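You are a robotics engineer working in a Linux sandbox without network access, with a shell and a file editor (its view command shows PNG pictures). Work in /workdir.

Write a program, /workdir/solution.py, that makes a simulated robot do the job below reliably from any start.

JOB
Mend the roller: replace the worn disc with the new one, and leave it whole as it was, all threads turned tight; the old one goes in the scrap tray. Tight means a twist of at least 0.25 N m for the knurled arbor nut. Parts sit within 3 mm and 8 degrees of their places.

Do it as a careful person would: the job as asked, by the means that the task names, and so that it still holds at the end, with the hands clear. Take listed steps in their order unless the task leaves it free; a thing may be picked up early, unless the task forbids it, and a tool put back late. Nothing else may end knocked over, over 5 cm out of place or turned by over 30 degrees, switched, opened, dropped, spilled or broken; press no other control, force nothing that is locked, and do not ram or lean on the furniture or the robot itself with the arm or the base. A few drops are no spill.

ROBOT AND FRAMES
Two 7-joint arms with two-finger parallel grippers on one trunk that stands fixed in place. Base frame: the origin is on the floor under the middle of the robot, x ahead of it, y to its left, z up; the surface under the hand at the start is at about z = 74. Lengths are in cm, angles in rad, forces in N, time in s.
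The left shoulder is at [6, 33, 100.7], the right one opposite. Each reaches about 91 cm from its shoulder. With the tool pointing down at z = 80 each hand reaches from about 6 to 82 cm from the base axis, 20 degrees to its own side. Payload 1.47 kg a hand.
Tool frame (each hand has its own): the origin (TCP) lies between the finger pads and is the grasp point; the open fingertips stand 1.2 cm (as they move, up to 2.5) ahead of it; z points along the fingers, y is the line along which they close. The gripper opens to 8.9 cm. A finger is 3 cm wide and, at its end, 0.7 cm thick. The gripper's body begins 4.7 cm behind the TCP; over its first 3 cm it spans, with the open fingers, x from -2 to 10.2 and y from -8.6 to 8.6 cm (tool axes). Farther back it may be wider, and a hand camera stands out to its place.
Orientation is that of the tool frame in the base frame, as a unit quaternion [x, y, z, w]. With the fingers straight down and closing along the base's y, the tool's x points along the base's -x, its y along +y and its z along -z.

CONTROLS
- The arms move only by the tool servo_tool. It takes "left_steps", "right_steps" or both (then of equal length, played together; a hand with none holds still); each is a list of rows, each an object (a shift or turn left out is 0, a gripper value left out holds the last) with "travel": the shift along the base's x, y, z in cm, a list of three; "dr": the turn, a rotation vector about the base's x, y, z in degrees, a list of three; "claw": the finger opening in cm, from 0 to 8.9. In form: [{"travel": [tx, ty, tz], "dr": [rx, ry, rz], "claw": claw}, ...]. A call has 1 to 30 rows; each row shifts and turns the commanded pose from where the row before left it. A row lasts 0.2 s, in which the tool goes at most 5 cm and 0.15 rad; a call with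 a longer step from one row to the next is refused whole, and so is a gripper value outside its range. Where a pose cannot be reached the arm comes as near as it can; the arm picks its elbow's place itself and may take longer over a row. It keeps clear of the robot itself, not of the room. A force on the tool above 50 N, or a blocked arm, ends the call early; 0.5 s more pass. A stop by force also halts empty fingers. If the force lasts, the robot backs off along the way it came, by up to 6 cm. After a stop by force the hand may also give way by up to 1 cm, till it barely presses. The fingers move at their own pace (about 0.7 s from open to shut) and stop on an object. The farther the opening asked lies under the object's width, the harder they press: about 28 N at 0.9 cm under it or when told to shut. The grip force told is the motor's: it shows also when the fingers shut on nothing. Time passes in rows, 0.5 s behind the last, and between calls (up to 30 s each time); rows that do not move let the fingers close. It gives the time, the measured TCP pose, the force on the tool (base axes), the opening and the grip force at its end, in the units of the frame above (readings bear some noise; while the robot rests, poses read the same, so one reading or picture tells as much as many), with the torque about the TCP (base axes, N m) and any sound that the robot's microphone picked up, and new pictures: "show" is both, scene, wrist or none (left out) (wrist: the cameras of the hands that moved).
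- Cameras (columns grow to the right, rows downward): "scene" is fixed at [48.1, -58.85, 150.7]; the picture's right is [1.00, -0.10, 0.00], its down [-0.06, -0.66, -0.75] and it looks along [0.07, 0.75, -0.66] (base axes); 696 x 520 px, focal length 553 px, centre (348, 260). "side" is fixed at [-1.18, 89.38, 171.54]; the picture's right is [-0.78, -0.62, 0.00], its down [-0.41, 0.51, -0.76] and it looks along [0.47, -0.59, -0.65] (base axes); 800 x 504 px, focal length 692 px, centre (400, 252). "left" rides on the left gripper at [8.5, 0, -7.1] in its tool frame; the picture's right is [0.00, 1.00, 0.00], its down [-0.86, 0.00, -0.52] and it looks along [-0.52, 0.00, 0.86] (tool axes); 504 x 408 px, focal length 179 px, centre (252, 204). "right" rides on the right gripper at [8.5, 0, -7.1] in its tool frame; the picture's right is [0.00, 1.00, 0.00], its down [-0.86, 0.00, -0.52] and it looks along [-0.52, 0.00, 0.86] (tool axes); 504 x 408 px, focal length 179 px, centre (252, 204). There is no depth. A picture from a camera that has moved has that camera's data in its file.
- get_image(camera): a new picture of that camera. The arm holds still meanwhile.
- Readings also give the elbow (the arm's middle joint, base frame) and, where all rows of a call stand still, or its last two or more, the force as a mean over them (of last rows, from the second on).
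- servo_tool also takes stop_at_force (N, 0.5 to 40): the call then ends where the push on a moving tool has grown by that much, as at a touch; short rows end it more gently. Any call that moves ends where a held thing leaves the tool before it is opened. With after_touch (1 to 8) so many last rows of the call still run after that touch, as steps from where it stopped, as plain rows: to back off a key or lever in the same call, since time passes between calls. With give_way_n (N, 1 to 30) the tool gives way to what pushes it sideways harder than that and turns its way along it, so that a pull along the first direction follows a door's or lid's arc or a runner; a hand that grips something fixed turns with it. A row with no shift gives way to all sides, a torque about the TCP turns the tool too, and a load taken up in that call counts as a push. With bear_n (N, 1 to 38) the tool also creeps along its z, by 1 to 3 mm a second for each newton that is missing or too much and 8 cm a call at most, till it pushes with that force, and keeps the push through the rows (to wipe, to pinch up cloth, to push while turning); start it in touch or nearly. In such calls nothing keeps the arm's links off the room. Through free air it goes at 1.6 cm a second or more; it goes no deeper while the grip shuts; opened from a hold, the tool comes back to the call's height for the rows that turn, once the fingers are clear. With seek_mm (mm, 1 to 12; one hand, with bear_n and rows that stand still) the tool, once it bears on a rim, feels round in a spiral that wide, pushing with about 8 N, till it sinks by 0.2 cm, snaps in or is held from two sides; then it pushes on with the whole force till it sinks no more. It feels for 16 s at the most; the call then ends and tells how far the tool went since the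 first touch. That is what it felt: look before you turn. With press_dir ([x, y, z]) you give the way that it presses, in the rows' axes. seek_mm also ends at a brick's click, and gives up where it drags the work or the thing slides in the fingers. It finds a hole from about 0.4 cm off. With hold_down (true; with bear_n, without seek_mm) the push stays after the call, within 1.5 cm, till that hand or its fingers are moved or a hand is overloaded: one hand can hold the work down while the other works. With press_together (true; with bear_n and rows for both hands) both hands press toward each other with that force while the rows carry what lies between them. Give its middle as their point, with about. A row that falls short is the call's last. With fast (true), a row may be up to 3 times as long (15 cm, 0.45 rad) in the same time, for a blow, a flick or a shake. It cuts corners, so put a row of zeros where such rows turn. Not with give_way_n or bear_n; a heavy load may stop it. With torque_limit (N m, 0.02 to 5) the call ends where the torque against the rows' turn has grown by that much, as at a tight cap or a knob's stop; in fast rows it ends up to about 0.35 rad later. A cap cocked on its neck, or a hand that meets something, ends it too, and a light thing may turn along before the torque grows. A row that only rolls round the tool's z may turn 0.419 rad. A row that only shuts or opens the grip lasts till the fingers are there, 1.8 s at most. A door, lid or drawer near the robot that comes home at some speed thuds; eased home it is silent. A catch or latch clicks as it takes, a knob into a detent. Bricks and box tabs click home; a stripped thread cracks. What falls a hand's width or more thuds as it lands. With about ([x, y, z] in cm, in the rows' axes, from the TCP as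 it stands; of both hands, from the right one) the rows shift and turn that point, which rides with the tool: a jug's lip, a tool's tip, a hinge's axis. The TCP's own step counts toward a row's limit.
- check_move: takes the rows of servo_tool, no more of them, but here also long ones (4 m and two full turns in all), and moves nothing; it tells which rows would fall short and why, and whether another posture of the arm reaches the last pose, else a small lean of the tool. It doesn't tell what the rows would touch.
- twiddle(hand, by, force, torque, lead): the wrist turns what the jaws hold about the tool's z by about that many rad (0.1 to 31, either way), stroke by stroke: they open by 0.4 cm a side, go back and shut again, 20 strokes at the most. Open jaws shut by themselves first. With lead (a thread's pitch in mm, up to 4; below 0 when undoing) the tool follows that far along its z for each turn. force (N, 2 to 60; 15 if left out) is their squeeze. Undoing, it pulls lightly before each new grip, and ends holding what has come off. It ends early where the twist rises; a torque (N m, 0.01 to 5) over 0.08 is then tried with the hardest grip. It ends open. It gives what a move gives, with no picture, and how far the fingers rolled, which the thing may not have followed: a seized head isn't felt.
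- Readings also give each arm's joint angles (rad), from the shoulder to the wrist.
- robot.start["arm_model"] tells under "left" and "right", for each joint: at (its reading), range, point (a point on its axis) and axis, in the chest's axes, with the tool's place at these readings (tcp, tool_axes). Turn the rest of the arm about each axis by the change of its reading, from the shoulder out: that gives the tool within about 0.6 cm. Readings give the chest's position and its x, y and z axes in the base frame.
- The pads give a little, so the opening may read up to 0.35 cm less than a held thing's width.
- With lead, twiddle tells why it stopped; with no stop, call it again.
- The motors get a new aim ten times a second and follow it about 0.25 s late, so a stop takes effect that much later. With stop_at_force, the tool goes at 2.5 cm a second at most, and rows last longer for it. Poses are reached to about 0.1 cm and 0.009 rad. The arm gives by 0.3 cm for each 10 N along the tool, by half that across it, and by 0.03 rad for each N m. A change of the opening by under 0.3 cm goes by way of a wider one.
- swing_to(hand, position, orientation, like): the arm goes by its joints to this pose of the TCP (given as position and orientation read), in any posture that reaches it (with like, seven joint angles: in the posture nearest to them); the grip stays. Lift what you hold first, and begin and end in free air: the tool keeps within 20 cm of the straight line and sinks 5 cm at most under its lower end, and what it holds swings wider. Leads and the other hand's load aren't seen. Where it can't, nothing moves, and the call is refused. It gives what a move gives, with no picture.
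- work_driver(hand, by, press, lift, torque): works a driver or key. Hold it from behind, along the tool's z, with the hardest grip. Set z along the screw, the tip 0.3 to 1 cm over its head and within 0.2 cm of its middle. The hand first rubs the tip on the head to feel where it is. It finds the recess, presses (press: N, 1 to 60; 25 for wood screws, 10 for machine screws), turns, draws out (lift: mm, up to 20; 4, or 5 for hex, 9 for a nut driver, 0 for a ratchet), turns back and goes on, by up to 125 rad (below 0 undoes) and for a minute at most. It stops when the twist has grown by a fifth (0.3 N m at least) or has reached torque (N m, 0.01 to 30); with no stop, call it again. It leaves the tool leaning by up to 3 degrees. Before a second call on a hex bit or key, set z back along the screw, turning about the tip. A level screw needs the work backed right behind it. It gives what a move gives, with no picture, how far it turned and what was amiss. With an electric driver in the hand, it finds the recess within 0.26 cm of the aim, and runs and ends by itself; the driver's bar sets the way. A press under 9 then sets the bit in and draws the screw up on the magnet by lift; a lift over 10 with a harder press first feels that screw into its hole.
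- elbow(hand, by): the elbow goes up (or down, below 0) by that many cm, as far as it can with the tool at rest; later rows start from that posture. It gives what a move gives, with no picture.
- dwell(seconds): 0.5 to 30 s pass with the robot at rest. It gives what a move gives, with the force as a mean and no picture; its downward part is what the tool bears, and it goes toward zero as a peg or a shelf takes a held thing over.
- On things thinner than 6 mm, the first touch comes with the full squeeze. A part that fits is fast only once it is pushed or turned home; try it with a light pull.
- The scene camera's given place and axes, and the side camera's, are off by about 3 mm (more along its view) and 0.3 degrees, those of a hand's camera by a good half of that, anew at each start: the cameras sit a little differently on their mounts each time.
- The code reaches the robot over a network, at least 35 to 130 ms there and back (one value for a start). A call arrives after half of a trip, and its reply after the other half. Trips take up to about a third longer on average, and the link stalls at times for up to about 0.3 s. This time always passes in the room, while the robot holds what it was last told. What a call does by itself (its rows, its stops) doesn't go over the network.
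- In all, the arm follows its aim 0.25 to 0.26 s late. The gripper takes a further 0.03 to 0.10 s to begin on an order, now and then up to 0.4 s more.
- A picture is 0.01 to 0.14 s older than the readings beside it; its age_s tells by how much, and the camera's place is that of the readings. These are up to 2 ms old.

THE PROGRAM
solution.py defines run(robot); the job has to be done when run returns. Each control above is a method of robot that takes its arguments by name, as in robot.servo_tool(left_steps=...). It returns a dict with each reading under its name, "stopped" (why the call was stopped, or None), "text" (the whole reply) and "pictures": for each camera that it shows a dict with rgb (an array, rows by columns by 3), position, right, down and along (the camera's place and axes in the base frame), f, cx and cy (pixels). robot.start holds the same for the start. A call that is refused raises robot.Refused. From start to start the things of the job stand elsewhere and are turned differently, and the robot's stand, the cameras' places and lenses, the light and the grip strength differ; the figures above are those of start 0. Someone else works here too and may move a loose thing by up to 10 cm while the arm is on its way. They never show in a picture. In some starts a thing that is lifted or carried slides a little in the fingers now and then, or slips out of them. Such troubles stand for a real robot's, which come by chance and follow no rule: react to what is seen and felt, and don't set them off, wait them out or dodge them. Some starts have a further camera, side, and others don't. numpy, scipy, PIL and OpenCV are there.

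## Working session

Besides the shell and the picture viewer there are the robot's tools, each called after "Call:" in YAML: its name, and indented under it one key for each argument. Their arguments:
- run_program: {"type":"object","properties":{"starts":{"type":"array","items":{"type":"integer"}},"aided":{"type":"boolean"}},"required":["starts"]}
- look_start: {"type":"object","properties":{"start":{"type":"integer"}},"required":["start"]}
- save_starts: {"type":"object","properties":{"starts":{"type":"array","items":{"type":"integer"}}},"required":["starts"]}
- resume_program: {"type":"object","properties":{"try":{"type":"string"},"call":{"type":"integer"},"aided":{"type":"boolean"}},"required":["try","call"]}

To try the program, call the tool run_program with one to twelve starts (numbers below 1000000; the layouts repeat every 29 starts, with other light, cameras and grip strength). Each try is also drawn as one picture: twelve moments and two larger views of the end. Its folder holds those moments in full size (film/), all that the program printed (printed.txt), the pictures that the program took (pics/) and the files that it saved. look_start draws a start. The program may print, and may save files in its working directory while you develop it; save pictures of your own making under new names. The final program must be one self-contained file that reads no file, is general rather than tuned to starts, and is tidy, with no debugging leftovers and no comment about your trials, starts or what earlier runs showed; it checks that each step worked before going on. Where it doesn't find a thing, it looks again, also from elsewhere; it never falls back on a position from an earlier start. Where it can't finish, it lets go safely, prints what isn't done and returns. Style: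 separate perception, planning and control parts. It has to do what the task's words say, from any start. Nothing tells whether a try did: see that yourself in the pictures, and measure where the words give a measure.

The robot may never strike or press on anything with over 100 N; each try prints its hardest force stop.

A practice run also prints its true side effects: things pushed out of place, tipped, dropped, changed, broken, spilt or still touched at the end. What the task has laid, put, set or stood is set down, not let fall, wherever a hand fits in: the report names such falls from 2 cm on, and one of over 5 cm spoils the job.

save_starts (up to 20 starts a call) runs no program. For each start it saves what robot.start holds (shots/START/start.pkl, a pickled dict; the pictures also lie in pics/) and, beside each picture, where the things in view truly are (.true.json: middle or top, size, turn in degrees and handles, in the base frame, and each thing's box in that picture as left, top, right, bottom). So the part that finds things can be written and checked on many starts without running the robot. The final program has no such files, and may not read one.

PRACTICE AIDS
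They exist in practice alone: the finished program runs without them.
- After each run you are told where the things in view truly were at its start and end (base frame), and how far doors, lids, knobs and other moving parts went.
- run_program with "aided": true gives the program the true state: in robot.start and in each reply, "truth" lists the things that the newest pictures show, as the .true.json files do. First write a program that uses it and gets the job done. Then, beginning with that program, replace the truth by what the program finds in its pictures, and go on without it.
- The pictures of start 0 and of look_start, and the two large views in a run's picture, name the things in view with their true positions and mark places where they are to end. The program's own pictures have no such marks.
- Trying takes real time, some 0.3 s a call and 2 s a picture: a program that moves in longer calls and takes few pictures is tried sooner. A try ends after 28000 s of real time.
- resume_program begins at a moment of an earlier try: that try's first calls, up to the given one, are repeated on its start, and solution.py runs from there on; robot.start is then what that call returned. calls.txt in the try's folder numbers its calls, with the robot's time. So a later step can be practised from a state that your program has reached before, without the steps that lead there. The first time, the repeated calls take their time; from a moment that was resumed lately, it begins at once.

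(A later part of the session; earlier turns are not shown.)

```bash
cd /workdir && cat exp/flip5.py && cat dev/tail.py && cat build.sh && wc -l src/*
```

```text
def disc(job):
    for cam in ('scene','left','right'):
        job.rig.picture(cam)
        o=[t for t in _S['truth'] if t['name']=='disc' and length(np.array(t['centre'][:2])-job.layout.arbor[:2])>2]
        if o: return o[0]
def show(job, name, A):
    t=disc(job)
    _log('   ##', name, t and (t['centre'], t['tilt']), 'tcp',_np(A.pose.p),'gap',A.gap, 'F',_np(A.reading('force')))
    return t
SPOT=np.array([48.,48.,74.])
def invert(job,part,A,spot):
    lay=job.layout
    for k in range(6):
        t=disc(job)
        if t['tilt']>170: return t
        try:
            if t['tilt']>10:
                part.pose=Pose.level(np.array(t['centre'])+[0,0,1.1]); part.where=LOST
                job.search(part)
                if part.pose.tilt>1.2:   # push it over, hub first
                    way=unit(part.pose.R[:,2]*[1,1,0]); top=np.append(part.place,lay.bench+8+2.45)
                    h=bearing(A.side,top)
                    job.travel(A,hand_pose(top-4*way+3*UP,h),0.); A.approach(hand_pose(top-4*way,h)); A.approach(hand_pose(top+3*way,h)); A.rise(4.)
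                    continue
            part.pose=Pose.level(np.array(t['centre'])+[0,0,1.1]); part.where=ON_BENCH
            job.persist(job.pick, A, part)
            az=bearing(A.side,spot)-1.7
            job.travel(A, hand_pose([*spot[:2],99],az))
        except Mishap as e:
            _log('   ## mishap',e); continue
        A.load=None; part.where=LOST
        top=A.pose; R=spin(2.2*np.cross(-UP,toward(az)))@top.R
        A.play(rows_along([top,Pose(R,np.array([*spot[:2],93.]))],3.0)); A.set_fingers(8.9)
        A.play(rows_along([A.pose,top],3.0)); show(job,'dropped',A)
def setup(robot):
    job = Job(robot); job.survey(); lay = job.layout
    lay.open_map=np.full(lay.grid.xy.shape[:2],20.)
    lay.arbor[2]=92.96
    return job,lay,lay.parts[0],job.worker

def trial(job,A,name,slant,low,push,rng):
    t=invert(job,job.layout.parts[0],A,SPOT); assert t and t["tilt"]>170
    bench=job.layout.bench; c=np.array([*t['centre'][:2],bench]); side=1 if slant>=0 else -1
    b=bearing(A.side,c); opts=[b+w*rng.uniform(1.0,2.0) for w in (1,-1)]
    heading=max(opts,key=lambda a:side*toward(a)@(SPOT-c)) if length(SPOT-c)>4 or 'h' not in _S.get('last',{}) else b+np.sign(wrap(_S['last']['h']-b))*rng.uniform(1.0,2.0)
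    _S['last']={'h':heading}
    h=toward(heading)*side; err=rng.uniform(-.25,.25); c0=c; c=c+err*np.cross(UP,h)
    hand=hand_pose(np.zeros(3),heading,slant)
    blade=hand.apply(np.array([[x,0,z] for x in np.linspace(-1.5,1.5,31) for z in np.linspace(-2,finger_reach(8.9),40)]))
    lift=low-blade[:,2].min(); blade[:,2]+=lift
    lead=(blade[(blade[:,2]>1.0)&(blade[:,2]<2.2)]@h).max()
    H=lambda o:hand.shifted(c+lift*UP-(o+lead)*h)
    top=H(4.2).at_height(86)
    A.move(A.pose.at_height(max(A.pose.p[2],84)))
    if abs(wrap(top.turn-A.pose.turn))>1.2:
        A.move(hand_pose(A.pose.p,A.pose.turn)); A.move(hand_pose(top.p,heading))
    A.move(top,8.9); A.move(H(4.2).shifted(1.5*UP))
    A.approach(H(4.2),step=0.2); ok=A.approach(H(2.28-push),step=0.15,guard=6.); F=A.reading('force'); z=A.pose.p[2]-bench-lift
    t1=disc(job); m=np.array([*t1['centre'][:2],bench])-c0
    rel=np.array([*t1['centre'][:2],bench])-A.pose.p
    A.set_fingers(7.35); g1=A.gap; g2=tilt=None
    if g1>8.3:
        p=A.pose; A.approach(p.shifted(7*UP),guard=10.); A.rig.do('dwell',seconds=3); g2=A.gap; tilt=disc(job)['tilt']
        A.approach(p.shifted(2.5*UP)); A.approach(p,step=0.15,guard=4.)
    A.set_fingers(8.9); A.approach(A.pose.shifted(-1.5*h+2*UP))
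    _log('   ## %s slant %.2f low %.2f push %.1f err %.2f yaw %3.0f | ok %d moved %.2f %.2f tilt %d dz %.2f Fz %.1f off %.2f lat %.2f | gap %.2f lifted %s tilt %s'%(name,slant,low,push,err,(t1['yaw']-np.degrees(heading))%60,ok,m@h,m@np.cross(UP,h),t1['tilt'],z,F[2],rel@h-lead,rel@np.cross(UP,h),g1,g2,tilt))
VARIANTS=[('A',.9,.42,.5),('B',.9,.15,1.5),('C',.62,.2,1.5),('D',.37,.5,1.5),('E',0.,.3,1.5),('F',.62,.2,.6),('G',.75,.15,1.5),('H',-.37,.3,1.5)]
def _exp(robot):
    job,lay,part,A=setup(robot)
    rng=np.random.default_rng(int(robot.start['pictures']['scene']['rgb'].sum()))
    for k in range(3):
        for v in VARIANTS:
            try: trial(job,A,*v,rng)
            except Mishap as e: _log('   ## MISHAP',e)
def run(robot):
    _S['truth']=robot.start.get('truth')
    try: _exp(_Proxy(robot))
    except Exception: _log(_tb.format_exc())


# ---- dev hooks
import pickle as _pk, builtins as _b, traceback as _tb, time as _time
_LOG=open('log.txt','a')
def _log(*a):
    _b.print(*a,file=_LOG); _LOG.flush()
def print(*a):
    _b.print(*a); _log('PRINT',*a)
_np=lambda v,n=2:np.round(np.asarray(v,float),n).tolist()
_S={'n':0,'pic':0,'truth':[],'job':None}
class _Proxy:
    def __init__(s,r): s.r=r; s.start=r.start; s.Refused=r.Refused
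    def __getattr__(s,name):
        f=getattr(s.r,name)
        def call(**k):
            _S['n']+=1
            try: r=f(**k)
            except Exception as e:
                _log('#%d'%_S['n'],name,'EXC',repr(e)[:300]); raise
            if name=='check_move':
                _log('#%d'%_S['n'],'check',r['text'][:260].replace('\n',' ')); return r
            if 'truth' in r: _S['truth']=r['truth']
            if name=='get_image':
                _S['pic']=_S['n']
                j=_S['job']; cam=k['camera']; p=dict(r['pictures'][cam])
                p['rgb']=cv2.imencode('.png',np.asarray(p['rgb']))[1]
                d={'picture':p,'cam':cam,'truth':r.get('truth'),'balance':j.rig.balances[cam]}
                if cam in j.arms:
                    a=j.arms[cam]; d.update(tool=(a.pose.R,a.pose.p),eye=(a.eye.R,a.eye.p),gap=a.gap,load=a.load and a.load.kind.name)
                _pk.dump(d,open('p%03d.pkl'%_S['n'],'wb'))
                _log('#%d'%_S['n'],'image',cam)
                return r
            if name=='dwell': h=_S.get('h','left')
            else: h=k.get('hand') or ('left' if 'left_steps' in k else 'right'); _S['h']=h
            rows=k.get(h+'_steps',[])
            what=name if not rows else '%dr %s%s'%(len(rows),_np(np.sum([q.get('travel',[0,0,0]) for q in rows],0)),' claw %.1f'%rows[0]['claw'] if 'claw' in rows[0] else '')
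            if name=='twiddle': what+=' %.1f'%k['by']
            R=Rotation.from_quat(r[h+'_orientation']).as_matrix()
            ex=[x for x in r['text'].split('\n') if x and not x.startswith(('t:','left_','right_','chest','left joints allow','right joints allow','stopped in','stopped:','truth'))]
            _log('#%d t%.0f %s %s g%s -> p%s h%.1f lean%s F%s gap%.2f q7 %.1f %s %s'%(_S['n'],r['t'],h[0],what,k.get('stop_at_force','-'),r[h+'_position'],np.degrees(np.arctan2(R[1,0],R[0,0])),_np(np.degrees(R[:2,2]),1),r[h+'_force'],r[h+'_finger_gap'],r[h+'_joint angles'][6],('STOP '+r['stopped'][:75]) if r['stopped'] else '',' | '.join(ex)[:200]))
            return r
        return call
_NAMES={'nut':'knurled arbor nut','flange':'roller flange'}
def _true(kind,p):
    o=[t for t in (_S['truth'] or []) if t['name']==_NAMES.get(kind.name,kind.name) and 'centre' in t]
    if not o: return ''
    t=min(o,key=lambda t:length(np.array(t['centre'])+[0,0,kind.height/2]-p))
    return ' TRUE %s yaw %.0f tilt %s'%(_np(np.array(t['centre'])+[0,0,kind.height/2]),np.degrees(wrap(np.radians(t['yaw']+90),SIXTH)),t['tilt'])
def _truec(kind,xy):
    o=[t for t in (_S['truth'] or []) if t['name']==_NAMES.get(kind.name,kind.name) and 'centre' in t]
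    if not o: return ''
    t=min(o,key=lambda t:length(np.array(t['centre'][:2])-xy))
    return ' TRUE %s tilt %s'%(t['centre'],t['tilt'])
def _pose(q): return '%s turn %.1f tilt %s'%(_np(q.p),np.degrees(wrap(q.turn,SIXTH)),_np(np.degrees(q.R[:2,2]),1))
_fp=find_part
def find_part(view,kind,plane,reach,*a,**k):
    s=_fp(view,kind,plane,reach,*a,**k)
    _log('     find',kind.name,'r%.1f'%reach,a,{q:v for q,v in k.items() if q!='allowed'},'->',(_pose(s.pose)+' sup %.2f'%s.support) if s else 'NONE',_true(kind,(s.pose if s else plane).p))
    return s
_fh=find_held
def find_held(view,kind,grip):
    g=_fh(view,kind,grip)
    _log('     held',_np(grip.p),'->',g and (_np(g.p),_pose(view.tool@g)))
    return g
_ft=find_tray
def find_tray(grid,views):
    t=_ft(grid,views); _log('     tray',len(views),t and (_np(t.p),round(np.degrees(t.turn))),[(q['top'],q['yaw']%90) for q in (_S['truth'] or []) if q['name']=='scrap']); return t
def _wrap(cls,name):
    f=getattr(cls,name)
    def g(self,*a,**k):
        _log('>>',name,*[getattr(getattr(x,'kind',None),'name',None) or getattr(x,'side',None) or (_np(x) if isinstance(x,(float,np.ndarray)) else '') for x in a])
        r=f(self,*a,**k)
        if name=='look_round': _log('     leads',_np(r,1),_true(a[2].kind,a[2].pose.p))
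        if name=='inspect': _log('     seen',[(_np(a[0].kind.middle(q.pose)),round(np.degrees(q.pose.tilt)),round(q.support,2)) for q in sorted(r,key=lambda q:-q.support)[:3]],_truec(a[0].kind,a[1]))
        if name=='search': _log('     found',a[0].where,_np(a[0].kind.middle(a[0].pose)),round(np.degrees(a[0].pose.tilt)),_truec(a[0].kind,a[0].place))
        if name=='regrasp': _log('     grip',[(_np(q.load.kind.middle(q.grip)),_np(np.degrees(levelling(q.grip)),0)) for q in self.arms.values() if q.load])
        if name=='measure_arbor': _log('     plate',round(np.degrees(self.layout.plate.turn),1))
        if name=='feel_top': _log('     top',r and round(r,2))
        if name in('take_off','measure_arbor','survey'): _log('     arbor',_np(self.layout.arbor,3),_np(self.layout.axis_places,3),_np(np.degrees(wrap(np.array(self.layout.hexagon_turns),SIXTH)),1),'eye',_np(self.worker.eye.p,3))
        return r
    g.__name__=name
    setattr(cls,name,g)
for _n in 'survey measure_arbor feel_top search take_off unscrew pick put_down scrap put_on thread_on tighten leave regrasp look_round inspect'.split(): _wrap(Job,_n)
_init=Job.__init__
def _i(self,robot): _S['job']=self; _init(self,robot)
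Job.__init__=_i
_run=run
def run(robot):
    t0=_time.time(); _S['truth']=robot.start.get('truth')
    try: _run(_Proxy(robot))
    except Exception:
        _log(_tb.format_exc()); raise
    finally: _log('real s',round(_time.time()-t0))
#!/bin/bash
# build.sh [dev]
cd /workdir
cat src/a_head.py <(echo) src/b_perception.py <(echo) src/c_planning.py <(echo) src/d_control.py <(echo) src/e_job.py | python3 -c "
import sys,re
s=sys.stdin.read()
s=re.sub(r'\n{3,}','\n\n\n',s)
sys.stdout.write(s)" > clean.py
if [ "$1" = dev ]; then cat clean.py dev/tail.py > solution.py; else cp clean.py solution.py; fi
python3 -c "import ast;ast.parse(open('solution.py').read())" && wc -l solution.py
  188 src/a_head.py
  554 src/b_perception.py
  478 src/c_planning.py
  229 src/d_control.py
  513 src/e_job.py
 1962 total
```

```bash
cd /workdir && cp old/solution_025.py solution.py && cat src/a_head.py src/c_planning.py
```

```text
"""Mend the brush roller.

The nut, the flange and the discs and spacers above the worn disc come off the arbor and
wait on the bench, the worn disc goes into the scrap tray, the new one takes its place, and
the rest goes back in reverse order before the nut is turned tight.

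Lengths are in cm, angles in rad, forces in N. The file has four parts: perception
(pictures to poses), planning (poses to hand poses), control (the arms) and the job.
"""
from contextlib import suppress
from dataclasses import dataclass, field, replace
from functools import cache, cached_property
from itertools import combinations, product

import cv2
import numpy as np
from scipy import linalg, ndimage, optimize
from scipy.spatial.transform import Rotation, Slerp

UP = np.array([0.0, 0.0, 1.0])
DOWNWARD = np.diag([1.0, -1.0, -1.0])   # half a turn about x
SIXTH = np.pi / 3


@dataclass(frozen=True)
class Kind:
    """A ring-shaped part. Its frame lies in the middle of its top face, x toward a corner of the bore."""
    name: str
    steps: tuple        # (radius, height) of its cylinders from the top down; the fingers grip the first
    grip_depth: float   # how far the fingertips go under the top face
    bore: float = 1.03  # the bore's mean radius
    hexagonal: bool = True
    fringed: bool = False   # whether the blurred tips of the bristles count as its outline

    @property
    def radius(self):
        return self.steps[0][0]

    @property
    def extent(self):
        return max(radius for radius, _ in self.steps)

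    @property
    def height(self):
        return sum(height for _, height in self.steps)

    @property
    def has_brush(self):
        return self.extent > self.radius

    @property
    def reversible(self):
        return len(self.steps) == 1

    @property
    def opening(self):
        """The gap at which the fingers stand clear of the part."""
        return 2 * self.radius + 1.4

    @cached_property
    def cylinders(self):
        """The radius, the top and the bottom of each step."""
        levels = -np.cumsum([0.0] + [height for _, height in self.steps])
        return [(radius, top, bottom) for (radius, _), top, bottom in zip(self.steps, levels, levels[1:])]

    @cached_property
    def corners(self):
        """Points on all its rims."""
        return np.vstack([circle(radius, 24, z) for radius, *levels in self.cylinders for z in levels])

    def middle(self, pose):
        return pose.apply(-self.height / 2 * UP)

    def levels(self, pose):
        """The heights of its lowest and its highest point."""
        heights = pose.apply(self.corners)[:, 2]
        return heights.min(), heights.max()

    def overturned(self, pose):
        """The pose of the part in the same place with its faces swapped."""
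        return pose @ Pose(DOWNWARD, -self.height * UP)

    def stood(self, attitude, spot):
        """The pose in which the part, so turned, rests on a level floor with its middle over that spot."""
        pose = Pose(attitude, np.zeros(3))
        return pose.shifted(spot - np.append(self.middle(pose)[:2], self.levels(pose)[0]))


HUB_HEIGHT, BRUSH_THICKNESS = 1.0, 1.2
NUT = Kind("nut", ((2.02, 1.35), (1.4, 0.65)), 1.6, bore=0.67, hexagonal=False)
FLANGE = Kind("flange", ((2.7, 1.0),), 0.8)
SPACER = Kind("spacer", ((2.0, 1.0),), 0.8)
DISC = Kind("disc", ((2.0, HUB_HEIGHT), (5.0, BRUSH_THICKNESS)), 0.8)
WORN = replace(DISC, name="worn disc")

BENCH_Z = 74.0          # roughly; it is measured before anything is gripped
ARBOR_HEIGHT = 19.0     # the stud's end, flush with the tight nut, over the bench
STUD_LENGTH = 2.1       # from the stud's end down to the hexagon
PITCH = 0.175
THREAD_START = 1.0      # a loose nut rests this far above its tight place
BORE_APOTHEM = 0.975
CHAMFER = 0.07
CLAMP_RADIUS = 2.6      # of the plates that hold a disc's bristles
PLATE_SIDE, PLATE_HEIGHT = 12.0, 1.5
TRAY_SIDE, TRAY_HEIGHT, TRAY_FLOOR = 16.0, 3.5, 0.4


class Failure(Exception):
    """The job cannot go on."""


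class Mishap(Exception):
    """A step went wrong in a way that another look and another try can mend."""


@dataclass(frozen=True)
class Pose:
    R: np.ndarray
    p: np.ndarray

    @staticmethod
    def level(position, turn=0.0):
        return Pose(spin(turn * UP), np.array(position, float))

    def __matmul__(self, other):
        return Pose(self.R @ other.R, self.R @ other.p + self.p)

    def inverse(self):
        return Pose(self.R.T, -self.R.T @ self.p)

    def apply(self, points):
        return points @ self.R.T + self.p

    def shifted(self, shift):
        return Pose(self.R, self.p + shift)

    def at_height(self, z):
        return self.shifted((z - self.p[2]) * UP)

    def distance(self, other):
        """How far a point 10 cm from the origin may move from the one pose to the other."""
        return length(self.p - other.p) + 10.0 * length(spin_vector(self.R.T @ other.R))

    @property
    def turn(self):
        """The direction of the x axis, seen from above."""
        return np.arctan2(self.R[1, 0], self.R[0, 0])

    @property
    def tilt(self):
        """The angle between the z axis and straight up."""
        return np.arccos(np.clip(self.R[2, 2], -1.0, 1.0))


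def spin(vector):
    return Rotation.from_rotvec(vector).as_matrix()


def spin_vector(matrix):
    return Rotation.from_matrix(matrix).as_rotvec()


def wrap(angle, period=2 * np.pi):
    return (angle + period / 2) % period - period / 2


def length(vector):
    return np.linalg.norm(vector, axis=-1)


def unit(vector):
    return vector / np.maximum(length(vector), 1e-9)[..., None]


def toward(heading):
    return np.array([np.cos(heading), np.sin(heading), 0.0])


def circle(radius, count, z=0.0):
    angles = np.arange(count) * 2 * np.pi / count
    return np.column_stack([radius * np.cos(angles), radius * np.sin(angles), np.full(count, z)])


def finger_reach(gap):
    """How far the fingertips stand ahead of the TCP at this opening."""
    return np.interp(gap, [0, 2, 3, 4, 5, 6, 7, 8.9], [2.45, 2.55, 2.52, 2.45, 2.33, 2.15, 1.9, 1.25])



# -------------------------------------------------------------------------------- planning

SHOULDERS = {"left": np.array([6.0, 33.0, 100.7]), "right": np.array([6.0, -33.0, 100.7])}
ARM_SPAN, WRIST_OUT, WRIST_UP = 64.75, 7.6, 24.7    # shoulder to wrist; wrist to TCP with the fingers down
CRAMPED = 22.0          # a hand keeps this far from its shoulder and ahead of the trunk
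HEADINGS = np.linspace(-2.3, 2.3, 23)               # the wrist's range, as against the shoulder's bearing
HOVER = 9.0             # the TCP's height over the bench at which a held part clears the tray
OPEN = 8.9
ON_ARBOR, IN_HAND, ON_BENCH, ASKEW, LOST = "on the arbor", "in the hand", "on the bench", "askew", "lost"

# Where on the pads a part's middle may lie: (along the tool's x, short of the fingertips).
PAD_SPOTS = ((0.0, 0.8), (0.0, 0.3), (1.1, 0.8), (-1.1, 0.8), (1.1, 0.3), (-1.1, 0.3), (1.25, 0.15), (-1.25, 0.15))

# A disc's brush is wider than the open fingers, but they wedge on its rim this far short of its middle.
WEDGE_OFFSET = np.sqrt(DISC.extent ** 2 - (OPEN / 2) ** 2)

# How they may do so: (angle from the fingers to the disc's plane, touch along the tool's x, short of the fingertips).
WEDGES = ((0.0, 0.0, 0.0), (0.35, 0.0, 0.0), (0.67, 0.0, 0.0), (0.95, 1.5, 0.0), (1.2, 1.5, 0.0),
          (np.pi / 2, 1.5, 0.9), (1.85, 1.5, 0.7))


def hand_pose(position, heading, slant=0.0):
    """Fingers down with the camera's side toward `heading`; a slant raises that side."""
    return Pose(spin(heading * UP) @ DOWNWARD @ spin([0.0, slant, 0.0]), np.array(position, float))


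@cache
def hand_hull(gap):
    """Points on the fingers, the gripper's body, the camera and the wrist, in the tool frame."""
    half = gap / 2
    boxes = (((-1.5, 1.5), (half, half + 0.7), (0.5, finger_reach(gap))),
             ((-1.5, 1.5), (half, half + 1.7), (-2.5, 0.5)),
             ((-2.0, 2.0), (0.0, half + 4.2), (-7.0, -2.5)),
             ((-2.7, 11.0), (0.0, 2.5), (-12.0, -4.3)),
             ((-7.0, 0.0), (0.0, 3.0), (-13.0, -7.5)),
             ((-4.0, 4.0), (0.0, 6.0), (-18.0, -7.0)),
             ((-7.0, 7.0), (0.0, 7.0), (-33.0, -18.0)))
    points = np.array([point for box in boxes
                       for point in product(*(np.linspace(low, high, int((high - low) / 3) + 2) for low, high in box))])
    return np.vstack([points, points * [1, -1, 1]])


def forearm_hull(side, hand):
    """Points under the forearm, which rises from the wrist toward the elbow."""
    wrist = hand.apply(-WRIST_UP * UP)
    along = unit(SHOULDERS[side] + 25.0 * UP - wrist)
    return np.vstack([wrist + distance * along + circle(5.0, 6, -4.0) for distance in (8.0, 16.0, 24.0)])


def bearing(side, position):
    """The direction from the shoulder; as a heading, it leaves the wrist in the middle of its range."""
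    return np.arctan2(position[1] - SHOULDERS[side][1], position[0] - SHOULDERS[side][0])


def reach_left(side, xy, z):
    """How much farther out than this a hand with its fingers down could go at that height."""
    rise = z + WRIST_UP - SHOULDERS[side][2]
    return np.sqrt(ARM_SPAN ** 2 - rise ** 2) + WRIST_OUT - length(xy[..., :2] - SHOULDERS[side][:2])


def overreach(side, hand):
    """How much too far out a hand of any attitude is."""
    upright = hand.apply(-WRIST_UP * UP) - WRIST_UP * UP
    needed = WRIST_OUT * (1 + hand.R[2, 2]) + 3.0 * length(hand.R[:2, 2])
    return max(needed - reach_left(side, upright, upright[2]), 0.0)


def within_reach(side, hand):
    """The pose, shifted toward the shoulder or away from it as far as the arm needs."""
    outward = max(CRAMPED - length((hand.p - SHOULDERS[side])[:2]), 0.0) - overreach(side, hand)
    return hand.shifted(outward * toward(bearing(side, hand.p)) + [max(CRAMPED - hand.p[0], 0.0), 0.0, 0.0])


def rest_pose(side):
    position = [30.0, np.sign(SHOULDERS[side][1]) * 38.0, BENCH_Z + 38.0]
    return hand_pose(position, bearing(side, position))


def survey_poses():
    """Poses high over the bench from which the hands' cameras look across it."""
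    for x, y in ((42.0, 12.0), (52.0, 35.0)):
        for side in SHOULDERS:
            position = [x, np.sign(SHOULDERS[side][1]) * y, BENCH_Z + 38.0]
            for offset in (2.2, -2.2):
                yield side, hand_pose(position, bearing(side, position) + offset)


def arch(heights):
    """The lowest line without dips that passes over these evenly spaced heights."""
    places = np.arange(len(heights))
    return np.max([np.interp(places, pair, heights[list(pair)], left=0.0, right=0.0)
                   for pair in combinations(places, 2)], axis=0)


# A grip is the pose of a held part in the tool frame.

class Wedge(Pose):
    """A grip across a disc's brush, with the disc's x axis pointing away from the fingers."""


def grip_height(kind, top):
    """The TCP's height for gripping an upright part whose top face is at `top`."""
    return top - kind.grip_depth + finger_reach(2 * kind.radius)


def grip_width(kind, grip):
    return OPEN - 0.15 if isinstance(grip, Wedge) else 2 * kind.radius


def wedge(way, angle, x, short):
    """One of the WEDGES, for a disc that stands out to the side `way` of the tool's x with its hub turned away."""
    attitude = spin([0.0, way * (angle - np.pi / 2), 0.0]) @ spin((1 - way) * np.pi / 2 * UP)
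    touch = np.array([way * x, 0.0, finger_reach(OPEN) - short])
    return Wedge(attitude, touch + attitude @ [WEDGE_OFFSET, 0.0, HUB_HEIGHT + BRUSH_THICKNESS / 2])


def load_hull(kind, grip):
    """Points on a held part, in the tool frame; a wedged disc may sag till it is in line with the fingers."""
    return np.vstack([pose.apply(kind.corners) for pose in [grip] + [wedge(1, *WEDGES[0])] * isinstance(grip, Wedge)])


@cache
def grips(kind):
    """Ways to hold a part: across its rim at any angle, and a disc also across its brush."""
    hull, tips = hand_hull(2 * kind.radius), finger_reach(2 * kind.radius)
    centred = Pose.level(kind.steps[0][1] / 2 * UP)
    across = [Pose(spin([0.0, angle, 0.0]) @ DOWNWARD, np.array([x, 0.0, tips - depth])) @ centred
              for angle in np.arange(32) * np.pi / 16 for x, depth in PAD_SPOTS]
    if not kind.has_brush:
        return across
    over_brush = [grip for grip in across if grip.inverse().apply(hull)[:, 2].min() > 0.05 - HUB_HEIGHT]
    return over_brush + [wedge(way, *touch) for way in (1, -1) for touch in WEDGES]


def levelling(grip):
    """The slant with which a hand on the bench brings its load nearest to upright.

    A disc that is wedged square to the fingers cannot be turned over, and stays on its back.
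    """
    slant = np.arctan2(grip.R[0, 2], -grip.R[2, 2])
    if isinstance(grip, Wedge):
        return np.clip(slant, -0.85, 0.9) if grip.R[2, 0] > 0.3 else 0.0
    return np.clip(slant, -0.5, 0.9)


def set_down_pose(kind, grip, spot, heading):
    """The hand's pose at which its load touches down on this spot."""
    hand = kind.stood(hand_pose(spot, heading, levelling(grip)).R @ grip.R, spot) @ grip.inverse()
    return hand.shifted(max(spot[2] - hand.apply(hand_hull(grip_width(kind, grip)))[:, 2].min(), 0.0) * UP)


def way_in(hand, grip):
    """The poses by which the open fingers come to this grip; a wedge is pushed home, which centres the disc."""
    if isinstance(grip, Wedge):
        inward = (hand @ grip).R[:, 0]
        return [hand.shifted(2.0 * (max(inward[2], 0.0) * UP - inward)), hand.shifted(0.5 * inward)]
    return [hand.shifted(-2.5 * hand.R[:, 2]), hand]


@dataclass
class Plan:
    """A hand's poses at a part on the bench, with its opening there and the grip, if any, that it gets."""
    path: list
    opening: float
    grip: Pose = None
    cost: float = 0.0


def direct_grasps(kind, pose):
    """Plans to take a part as it lies, which cost the more the less they allow it to be righted."""
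    floor = kind.levels(pose)[0]
    for face in [pose, kind.overturned(pose)][:1 + kind.reversible]:
        steepest = np.arctan2(face.R[2, 1], face.R[2, 0])
        for grip in grips(kind):
            width = grip_width(kind, grip)
            left_over = (hand_pose(np.zeros(3), 0.0, levelling(grip)) @ grip).tilt
            for turn in steepest + np.arange(16) * np.pi / 8:
                hand = face @ Pose.level(np.zeros(3), turn) @ grip.inverse()
                lean = np.pi - hand.tilt
                if lean < 1.0 and hand.apply(hand_hull(width))[:, 2].min() > floor + 0.1:
                    cost = 3.0 * max(left_over - 0.4, 0.0) + 0.5 * (lean + left_over) + 2.0 * abs(hand.R[2, 1])
                    cost += 0.6 * abs(kind.middle(grip)[0]) - 0.3 * (finger_reach(width) - kind.middle(grip)[2])
                    yield Plan(way_in(hand, grip), min(width + 2.0, OPEN), grip, cost)


@dataclass(eq=False)
class Part:
    kind: Kind
    pose: Pose          # where it was last seen or put
    where: str
    seat: float = None  # the height of its top face in the whole roller
< truncated lines 381-402 >
...aximum(outside, 0.0)) + np.minimum(outside.max(axis=-1), 0.0) - self.radius

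    def room(self, points):
        return np.maximum(self.beside(points), points[:, 2] - self.top.p[2]).min()


@dataclass
class Layout:
    """What is known of the work place, and where the hands may go in it."""
    arbor: np.ndarray           # the stud's end
    tray: Pose
    parts: list
    plate: Pose = None
    grid: BenchMap = None
    open_map: np.ndarray = None
    blocked: list = field(default_factory=list)
    axis_places: list = field(default_factory=list)
    hexagon_turns: list = field(default_factory=list)

    @property
    def bench(self):
        return self.arbor[2] - ARBOR_HEIGHT

    def map_bench(self, views):
        """Sets the tray and the new disc at the bench's height, and maps the plate and the bare bench."""
        spare, = self.parts
        spare.pose = spare.pose.at_height(self.bench + DISC.height)
        self.tray = self.tray.at_height(self.bench + TRAY_FLOOR)
        self.grid = BenchMap(self.bench)
        self.plate = find_plate(self.grid, views, self.arbor[:2])
        known = [(self.arbor[:2], 10.5), (spare.place, DISC.extent + 2.0), (self.tray.p[:2], 14.0)]
        self.open_map = open_bench(self.grid, views, known)

    def nearest_side(self, xy):
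        return max(SHOULDERS, key=lambda side: reach_left(side, xy, self.bench))

    def reaches(self, side, xy):
        uncramped = min(xy[0], length(xy[:2] - SHOULDERS[side][:2])) > CRAMPED
        return uncramped and reach_left(side, xy, self.bench + HOVER) > 0.7

    def side_for(self, xy):
        """The side that works at the arbor if it reaches this place too, else the one that does better."""
        sides = [self.nearest_side(self.arbor), *SHOULDERS]
        return next((side for side in sides if self.reaches(side, xy)), self.nearest_side(xy))

    def mapped(self, points):
        """How far the points lie inside the bench that is known to be open."""
        return self.grid.value(self.open_map, points[:, :2])

    # The arbor

    @property
    def travel_height(self):
        """The TCP's height at which a held part passes over the stud."""
        heights = self.arbor[2] + np.arange(4.4, 6.05, 0.1)
        reached = reach_left(self.nearest_side(self.arbor), self.arbor, heights) > 0.05
        return heights[reached].max(initial=heights[0])

    def note_axis(self, pose):
        """Takes in the pose that a part had on the arbor."""
        self.axis_places.append(pose.p[:2])
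        self.arbor = np.append(np.median(self.axis_places, axis=0), self.arbor[2])

    @property
    def hexagon_turn(self):
        turns = np.array(self.hexagon_turns)
        middle = min(turns, key=lambda turn: np.abs(wrap(turns - turn, SIXTH)).sum())
        return middle + np.median(wrap(turns - middle, SIXTH))

    def arbor_hand(self, z, offset=0.0):
        return hand_pose([*self.arbor[:2], z], bearing(self.nearest_side(self.arbor), self.arbor) + offset)

    def calibration_poses(self, attempt):
        """Poses just over the nut: two beside it, which tell the camera's distance, and four round its axis."""
        spread = 1.0 - 0.2 * (attempt % 3)
        beside = [self.arbor_hand(self.arbor[2] + 2.2) @ Pose.level([-4.0, y / spread, 0.0]) for y in (4.0, -4.0)]
        return beside + [self.arbor_hand(self.arbor[2] + 1.9, spread * offset) for offset in (-0.8, -2.2, 0.8, 2.2)]

    def threading_hand(self, kind, grip, top, twist):
        """The hand's pose that brings the held part, level and in line with the arbor, to the height `top`."""
        turn = (self.arbor_hand(top) @ grip).turn
        if kind.hexagonal:
            turn += wrap(self.hexagon_turn - turn, SIXTH)
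        return Pose.level([*self.arbor[:2], top], turn + twist) @ grip.inverse()

    # Keeping clear

    def blocks(self, but=None):
        """The obstacles on the bench, leaving out the given part."""
        stack = min([part.seat - part.kind.height for part in self.parts if part.seat and part.where != ON_ARBOR],
                    default=self.arbor[2])
        stud, half = Pose.level(self.arbor), TRAY_SIDE / 2
        blocks = [Block(stud, 1.3), Block(stud.at_height(stack), DISC.extent + 0.3),
                  Block(self.plate, 0.2, (PLATE_SIDE / 2, PLATE_SIDE / 2))]
        blocks += [Block(self.tray @ Pose.level(half * toward(turn) + (TRAY_HEIGHT - TRAY_FLOOR) * UP, turn), 0.6,
                         (0.0, half)) for turn in np.arange(4) * np.pi / 2]
        blocks += [Block(Pose.level([*part.place, part.kind.levels(part.pose)[1]]), part.kind.extent)
                   for part in self.parts if part.where in (ON_BENCH, ASKEW) and part is not but]
        return blocks + [Block(Pose.level([*xy, self.bench + TRAY_HEIGHT]), 3.0) for xy in self.blocked]

    def clear_heights(self, hands, hull, margin):
        """For each of these poses, the least height of the TCP at which the hull keeps this margin."""
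        blocks, heights = self.blocks(), []
        for hand in hands:
            points = hand.at_height(0.0).apply(hull)
            tops = np.max([np.where(block.beside(points) < margin, block.top.p[2], self.bench) for block in blocks],
                          axis=0)
            tops[(self.mapped(points) < 0.0) & (points[:, 0] > self.arbor[0])] = self.travel_height
            heights.append((tops + margin - points[:, 2]).max())
        return np.array(heights)

    def low_course(self, side, course, hull):
        """The poses of a course, at the least heights at which the hull passes over everything on the way."""
        ceiling = self.travel_height + max(hull[:, 2].max() - 4.5, 0.0)
        heights = np.maximum(self.clear_heights(course, hull, 2.5), self.bench + HOVER)
        heights[-1] = max(heights[-1], course[-1].p[2])
        heights = np.minimum(heights, ceiling)
        heights[0] = max(heights[0], course[0].p[2])
        return [within_reach(side, hand.at_height(z)) for hand, z in zip(course, arch(heights))]

    def ranked(self, side, plans, part, attempt=0):
        """(room, plan) for each plan, best first; later attempts favour other headings."""
        blocks, favoured = self.blocks(part), (0.0, 1.3, -1.3, 2.2, -2.2)[attempt % 5]
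        rated = []
        for plan in plans:
            first = plan.path[0]
            swept = np.vstack([hand.apply(hand_hull(plan.opening)) for hand in plan.path] + [forearm_hull(side, first)])
            room = min(block.room(swept) for block in blocks)
            mapped = self.mapped(swept[swept[:, 0] > first.p[0] - 3.0]).min()
            offset = wrap(first.turn - bearing(side, first.p))
            strain = 10.0 * max(abs(offset) - HEADINGS[-1] - 0.05, 0.0) + 2.0 * overreach(side, first)
            strain += 2.5 * max(first.R[:, 2] @ toward(bearing(side, first.p)) - 0.3, 0.0)     # a straight wrist flips
            merit = min(room, 3.0) + 4.0 * min(room - 0.5, 0.0) + 0.4 * (min(mapped, 3.0) - abs(offset - favoured))
            rated.append((merit - strain - plan.cost, room, plan))
        return [entry[1:] for entry in sorted(rated, key=lambda entry: -entry[0])]

    # Taking up and setting down

    def upright_grasp(self, side, part, attempt=0):
        """The room and the plan for taking a part that lies flat, with the fingers straight down."""
        position = [*part.place, grip_height(part.kind, part.pose.p[2])]
        plans = [Plan([hand_pose(position, heading)], 2 * part.kind.radius + 2.0)
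                 for heading in bearing(side, position) + HEADINGS]
        return self.ranked(side, plans, part, attempt)[0]

    def regrasps(self, side, part, attempt):
        """Plans, best first, to take a part that lies askew."""
        plans = direct_grasps(part.kind, part.pose)
        return [plan for room, plan in self.ranked(side, plans, part, attempt) if room > -0.2]

    def nudges(self, side, part, attempt):
        """Plans, best first, to push a part toward a freer place with the shut fingers."""
        kind, blocks, plans = part.kind, self.blocks(part), []
        lowest, highest = kind.levels(part.pose)
        middle = np.append(part.place, max(lowest + 0.4, (lowest + highest) / 2 - 1.0) + finger_reach(0.0))
        for way, aside in product(circle(1.0, 16), (0.0, 1.2, -1.2)):
            line = middle + aside * np.cross(UP, way) + np.linspace(-kind.extent - 3.0, 2.0, 4)[:, None] * way
            goal = middle + (kind.extent + 3.0) * way
            freedom = min(block.beside(goal) for block in blocks) - kind.extent
            if freedom > -3.0 and self.mapped(np.vstack([line, goal])).min() > 1.5:
                plans += [Plan([hand_pose(point, heading) for point in line], 0.0, cost=abs(aside) - min(freedom, 2.0))
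                          for heading in bearing(side, middle) + HEADINGS[::2]]
        return [plan for room, plan in self.ranked(side, plans, part, attempt) if room > 0.1]

    def set_downs(self, side, part, grip, spot):
        """Plans, best first, to set a held part down on this spot."""
        plans = [Plan([set_down_pose(part.kind, grip, spot, heading)], min(grip_width(part.kind, grip) + 1.4, OPEN))
                 for heading in bearing(side, spot) + HEADINGS]
        return [plan for _, plan in self.ranked(side, plans, part)]

    def free_spot(self, sides, part, near):
        """A spot on the bench, not far from `near` and with room round it, that all these hands reach."""
        xy = self.grid.xy
        room = np.min([block.beside(xy) for block in self.blocks(part)], axis=0)
        usable = (room > 6.5) & (length(xy - self.arbor[:2]) > 16.0) & (length(xy - self.tray.p[:2]) > TRAY_SIDE / 2)
        for side in sides:
            usable &= reach_left(side, xy, self.bench + HOVER) > 3.0
            usable &= np.minimum(xy[..., 0], length(xy - SHOULDERS[side][:2])) > CRAMPED + 5.0
        cost = length(xy - near) + 1.5 * np.maximum(13.0 - self.open_map, 0.0) + 1.5 * np.maximum(10.0 - room, 0.0)
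        cost += 1.5 * np.maximum(np.abs(xy[..., 0] - self.arbor[0] + 10.0) - 9.0, 0.0)
        cost += 100 * (self.open_map < part.kind.extent + 1.0)
        if not usable.any():
            raise Failure("there is no free place on the bench")
        return np.append(self.grid.best(np.where(usable, -cost, -np.inf))[0], self.bench)

    def tray_spot(self, side):
        """The spot nearest to the tray's middle at which this hand can lay a disc in it, or None."""
        shift = toward(bearing(side, self.tray.p)) * min(reach_left(side, self.tray.p, self.bench + HOVER) - 0.8, 0.0)
        return self.tray.p + shift if np.abs(shift @ self.tray.R).max() < 1.9 else None

    def over_tray(self, xy):
        return np.abs((xy - self.tray.p[:2]) @ self.tray.R[:2, :2]).max() < TRAY_SIDE / 2 - 0.5

    def in_tray(self, part):
        return self.over_tray(part.place) and part.kind.levels(part.pose)[1] < self.bench + TRAY_HEIGHT

    # Lost parts

    def unclaimed(self, part):
        """The cells on which the part is not to be mistaken for the roller or for another part."""
        alike = [other.place for other in self.parts if other is not part and other.where in (ON_BENCH, ASKEW)
                 and (other.kind is part.kind or part.kind in (NUT, FLANGE))]
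        cells = length(self.grid.xy - self.arbor[:2]) > DISC.extent
        return np.all([cells] + [length(self.grid.xy - xy) > max(part.kind.extent, 2.5) for xy in alike], axis=0)

    @property
    def nooks(self):
        """The cells at the plate and the tray, where a part has little bare bench round it."""
        return np.minimum(length(self.grid.xy - self.arbor[:2]), length(self.grid.xy - self.tray.p[:2])) < 11.0

    def vantages(self, part):
        """Poses from which to look for a lost part: over its last place, then ever farther round the roller."""
        stops = [(part.place, 1.5), (part.place, -1.5)]
        for radius, count in ((17.0, 6), (40.0, 10)):
            ring = self.arbor + circle(radius, count)
            ring = ring[self.mapped(ring) > 5.0, :2]
            stops += [(xy, 0.0) for xy in ring[np.argsort(length(ring - part.place))]]
        sides = [self.side_for(xy) for xy, _ in stops]
        return [(side, hand_pose([*xy, self.travel_height], bearing(side, xy) + offset))
                for side, (xy, offset) in zip(sides, stops)]

    def leads(self, part, sightings):
        """The places that are worth a close look, likeliest first."""
        if not sightings:
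            return []
        places = np.array([part.kind.middle(seen.pose)[:2] for seen in sightings])
        merits = np.array([seen.support for seen in sightings]) - 0.02 * length(places - part.place)
        merits -= 0.5 * (self.mapped(places) < 3.0)
        return [places[index] for index in np.argsort(-merits) if merits[index] > -0.6]

    def close_poses(self, side, xy, kind):
        """Three poses, as low as there is room for, from which the hand's camera sees this place."""
        hands = [hand_pose(np.append(xy, 0.0) - 2.5 * toward(heading), heading)
                 for heading in bearing(side, xy) + np.array([1.8, 0.0, -1.8])]
        heights = np.maximum(self.clear_heights(hands, hand_hull(OPEN), 1.5), self.bench + 2 * kind.extent + 3.5)
        return [hand.at_height(z) for hand, z in zip(hands, heights)]

    def floor_at(self, xy):
        return self.tray.p[2] if self.over_tray(xy) else self.bench

    def rest_height(self, part, pose):
        """The height of what the part would lie on in this pose."""
        place, lowest = part.kind.middle(pose)[:2], part.kind.levels(pose)[0]
        tops = [block.top.p[2] for block in self.blocks(part) if block.beside(place) < 0.0]
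        return max([self.floor_at(place)] + [top for top in tops if top < lowest + 0.7])

    def credence(self, part, seen):
        """A close sighting's support, less where the part would not rest or the fingers have found nothing."""
        afloat = abs(part.kind.levels(seen.pose)[0] - self.rest_height(part, seen.pose)) > 0.7
        misses = sum(length(part.kind.middle(seen.pose)[:2] - xy) < 2.0 for xy in part.missed)
        return seen.support - 0.6 * afloat - 0.3 * misses

    def note_fallen(self, part, pose):
        """Takes in the pose in which a lost part is seen, and whether it can be picked up as it lies."""
        kind = part.kind
        if kind.reversible and pose.tilt > np.pi / 2:
            pose = kind.overturned(pose)
        place, lowest, rest = kind.middle(pose)[:2], kind.levels(pose)[0], self.rest_height(part, pose)
        lean = np.cross(pose.R[:, 2], np.sign(pose.R[2, 2]) * UP)
        attitude = spin(lean * (length(lean) < 0.07)) @ pose.R
        part.pose = kind.stood(attitude, np.append(place, rest if lowest < rest + 0.7 else lowest))
        side = self.side_for(place)
        flat = part.pose.tilt < 0.01 and kind.levels(part.pose)[0] < self.floor_at(place) + 0.1
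        handy = flat and self.reaches(side, place) and self.upright_grasp(side, part)[0] > 0.6
        part.where = ON_BENCH if handy else ASKEW
```

```bash
cd /workdir && cat src/d_control.py
```

```text
# --------------------------------------------------------------------------------- control

def rows_along(poses, step, eased=False):
    """Rows that lead through the poses, none longer than `step` or turning too far."""
    places, turns = np.array([pose.p for pose in poses]), Rotation.from_matrix([pose.R for pose in poses])
    efforts = np.maximum(length(np.diff(places, axis=0)) / step, (turns[1:] * turns[:-1].inv()).magnitude() / 0.14)
    marks = np.append(0.0, np.cumsum(efforts + 1e-6))
    shares = np.linspace(0.0, 1.0, int(np.ceil(max(marks[-1], 1.0) * (1.5 if eased else 1.0))) + 1)
    times = marks[-1] * (shares * shares * (3 - 2 * shares) if eased else shares)
    places = np.column_stack([np.interp(times, marks, column) for column in places.T])
    return rows_between([Pose(*pair) for pair in zip(Slerp(marks, turns)(times).as_matrix(), places)])


def rows_between(poses):
    return [{"travel": (after.p - before.p).tolist(), "dr": np.degrees(spin_vector(after.R @ before.R.T)).tolist()}
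            for before, after in zip(poses, poses[1:])]


class Rig:
    """The robot, its newest readings and its fixed cameras."""

    def __init__(self, robot):
        self.robot, self.readings = robot, robot.start
        self.balances = {camera: bench_colour(picture) for camera, picture in robot.start["pictures"].items()}

    def call(self, control, **arguments):
        try:
            return getattr(self.robot, control)(**arguments)
        except self.robot.Refused as refusal:
            raise Mishap(f"{control} was refused: {refusal}") from None

    def do(self, control, **arguments):
        """Runs a control that gives readings; returns why it was stopped, if it was."""
        self.readings = self.call(control, **arguments)
        return self.readings["stopped"] or ""

    def picture(self, camera):
        return self.call("get_image", camera=camera)["pictures"][camera]

    def fixed_views(self, pictures=None):
        cameras = [camera for camera in self.balances if camera not in SHOULDERS]
        pictures = pictures or {camera: self.picture(camera) for camera in cameras}
        return [View(pictures[camera], camera_pose(pictures[camera]), self.balances[camera]) for camera in cameras]


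class Arm:
    """One arm with its hand, its camera and the part that it holds."""

    def __init__(self, rig, side):
        self.rig, self.side = rig, side
        start = rig.robot.start
        model = start["arm_model"][side]
        self.wrist_sense = -np.sign(np.dot(model["axis"][-1], model["tool_axes"][2]))
        self.eye = self.pose.inverse() @ camera_pose(start["pictures"][side])
        self.first_posture = [*self.reading("joint angles")[:-1], 0.0]
        self.load = self.grip = None

    def reading(self, name):
        return np.array(self.rig.readings[f"{self.side}_{name}"], float)

    @property
    def pose(self):
        return Pose(Rotation.from_quat(self.reading("orientation")).as_matrix(), self.reading("position"))

    @property
    def gap(self):
        return float(self.reading("finger_gap"))

    @property
    def load_pose(self):
        return self.pose @ self.grip

    def hull(self, opening):
        """Points on the hand and its load, in the tool frame, for a move during which it goes to this opening."""
        parts = [hand_hull(round(self.gap, 1)), hand_hull(opening or round(self.gap, 1))]
        return np.vstack(parts + [load_hull(self.load.kind, self.grip)] if self.load else parts)

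    def view(self, picture):
        return View(picture, self.pose @ self.eye, self.rig.balances[self.side], self.pose, self.gap)

    def look(self):
        self.check_load(self.rig.do("dwell", seconds=0.5))
        return self.view(self.rig.picture(self.side))

    def check_load(self, stopped):
        if self.load and ("left the tool" in stopped or self.gap < grip_width(self.load.kind, self.grip) - 0.7):
            name = self.load.kind.name
            self.release(LOST)
            raise Mishap(f"the {name} slipped out of the fingers")

    # Moves

    def play(self, rows, **options):
        """Runs the rows; tells whether they ran to their end."""
        for first in range(0, len(rows), 30):
            stopped = self.rig.do("servo_tool", **{f"{self.side}_steps": rows[first:first + 30]}, **options)
            self.check_load(stopped)
            if stopped:
                return False
        return True

    def course(self, goal):
        """Poses from the measured one to the goal, rolling the way that keeps the wrist in its range."""
        start = self.pose
        wrist = self.wrist_sense * self.reading("joint angles")[-1]
        swing = wrap(bearing(self.side, goal.p) - bearing(self.side, start.p))
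        roll = wrap(wrist + goal.turn - start.turn - swing) - wrist + swing
        lean = spin_vector(spin(-roll * UP) @ goal.R @ start.R.T)
        return [Pose(spin(share * roll * UP) @ spin(share * lean) @ start.R, start.p + share * (goal.p - start.p))
                for share in np.linspace(0.0, 1.0, 15)]

    def first_feasible(self, plans):
        """The first plan whose path, entered from above, the robot says that this arm can follow; or None."""
        for plan in plans:
            poses = self.course(within_reach(self.side, plan.path[0].shifted(5.0 * UP)))[::2] + plan.path
            verdict = self.rig.call("check_move", **{f"{self.side}_steps": rows_between(poses)})
            if "every row is in reach" in verdict["text"]:
                return plan
        return None

    def move_along(self, poses, opening=None):
        """A move through free air."""
        poses = [self.pose, *poses]
        rows = rows_along(poses, 3.0 if self.load else 4.5, eased=True)
        if opening is not None:
            rows[0]["claw"] = float(opening)
        if not self.play(rows) or self.pose.distance(poses[-1]) > 2.0:
            self.back_out(poses)
            raise Mishap(f"the {self.side} hand did not get to where it was sent")

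    def move(self, goal, opening=None):
        self.move_along(self.course(goal)[1:], opening)

    def back_out(self, poses):
        """Leaves a failed move: back along its poses, upward, and by the joints into a posture like the first one."""
        reached, rest = np.argmin([self.pose.distance(pose) for pose in poses]), rest_pose(self.side)
        above = [poses[0].shifted(5.0 * UP), within_reach(self.side, poses[0].at_height(rest.p[2]))]
        self.play(rows_along([self.pose, *poses[reached::-1], *above], 3.0, eased=True))
        self.check_load(self.rig.do("swing_to", hand=self.side, position=rest.p.tolist(), like=self.first_posture,
                                    orientation=Rotation.from_matrix(rest.R).as_quat().tolist()))

    def approach(self, goal, step=0.5, guard=5.0):
        """A slow move that stops at a touch; tells whether it got there."""
        return self.play(rows_along([self.pose, goal], step), stop_at_force=guard)

    def lower_to(self, goal):
        start = self.pose
        if not self.approach(goal) or length(self.pose.p - goal.p) > 0.8:
            self.back_out([start])
            raise Mishap(f"the {self.side} hand met something on its way down")

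    def follow(self, path):
        """Slow moves through these poses; a touch on the way raises the rest of the path just clear of it."""
        raised = 0.0
        for pose in path:
            goal = pose.shifted(raised * UP)
            if length(self.pose.p - goal.p) > 3.0:
                self.approach(goal.shifted(unit(self.pose.p - goal.p)), step=0.4, guard=6.0)
            if not self.approach(goal, step=0.15, guard=6.0):
                raised += max(self.pose.p[2] - goal.p[2], 0.0) + 0.1
                self.approach(pose.shifted(raised * UP), step=0.15, guard=6.0)
            if length(self.pose.p - goal.p) > 0.9:
                raise Mishap(f"the {self.side} hand met something on its way")

    def settle(self, goal):
        for _ in range(2):
            if length((self.pose.p - goal.p)[:2]) > 0.08:
                self.approach(goal, step=0.05)

    def rise(self, by):
        self.approach(self.pose.shifted(by * UP), guard=10.0)

    def feel_down(self, expected, beyond):
        """Lowers the hand past the expected pose till it touches; tells whether it did."""
        if self.pose.p[2] > expected.p[2] + 1.0 and not self.approach(expected.shifted(0.6 * UP), guard=4.0):
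            self.rise(0.5)
        return not self.approach(expected.shifted(-beyond * UP), step=0.1, guard=4.0)

    def slide(self, by, step=0.3):
        """Moves a part along the arbor, easing off side loads; tells whether it went all the way."""
        goal, stops = self.pose.p[2] + by, 0
        while np.sign(by) * (goal - self.pose.p[2]) > 0.12 and stops < 3:
            side_load = self.reading("force")[:2]
            ease = np.clip(0.02 * side_load, -0.1, 0.1) * (length(side_load) > 1.5)
            height = self.pose.p[2]
            travel = np.append(ease, np.clip(goal - height, -2.0, 2.0))
            count = int(np.ceil(abs(travel[2]) / step))
            ended = self.play([{"travel": (travel / count).tolist()}] * count, stop_at_force=8.0)
            stops += not ended or abs(self.pose.p[2] - height) < 0.5 * abs(travel[2])
        return stops < 3

    # The fingers

    def set_fingers(self, opening):
        self.play([{"claw": float(np.clip(opening, 0.0, OPEN))}])

    def take(self, part, grip):
        """Shuts the fingers on the part with their full force, but so that they stop short if it is not there."""
        width = grip_width(part.kind, grip)
        self.set_fingers(width - 1.4)
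        if abs(self.gap - width + 0.05) > 0.35:
            self.set_fingers(width + 2.0)
            part.where = LOST
            part.missed.append(part.place)
            raise Mishap(f"the fingers did not close on the {part.kind.name}")
        self.load, self.grip, part.where = part, grip, IN_HAND
        part.missed.clear()

    def take_upright(self, part):
        """Takes a part that stands between the fingers, which centre it as they shut."""
        grip = self.pose.inverse() @ part.pose
        self.take(part, Pose(grip.R, grip.p * [1, 0, 1]))

    def release(self, where):
        part, self.load = self.load, None
        part.pose, part.where = self.load_pose, where
        self.set_fingers(grip_width(part.kind, self.grip) + 1.4)

    def twiddle(self, rise, torque):
        """Turns the nut up or down its thread by that height, or till it stops; tells if the torque was reached."""
        way, goal = -float(np.sign(rise)), self.pose.p[2] + rise
        for _ in range(4):
            by = way * np.clip(abs(goal - self.pose.p[2]) / PITCH * 2 * np.pi, 4.0, 31.0)
            stopped = self.rig.do("twiddle", hand=self.side, by=float(by), force=20, torque=torque,
                                  lead=way * 10 * PITCH)
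            if stopped or way * (self.pose.p[2] - goal) < 0.1:
                break
        return "torque" in stopped
```

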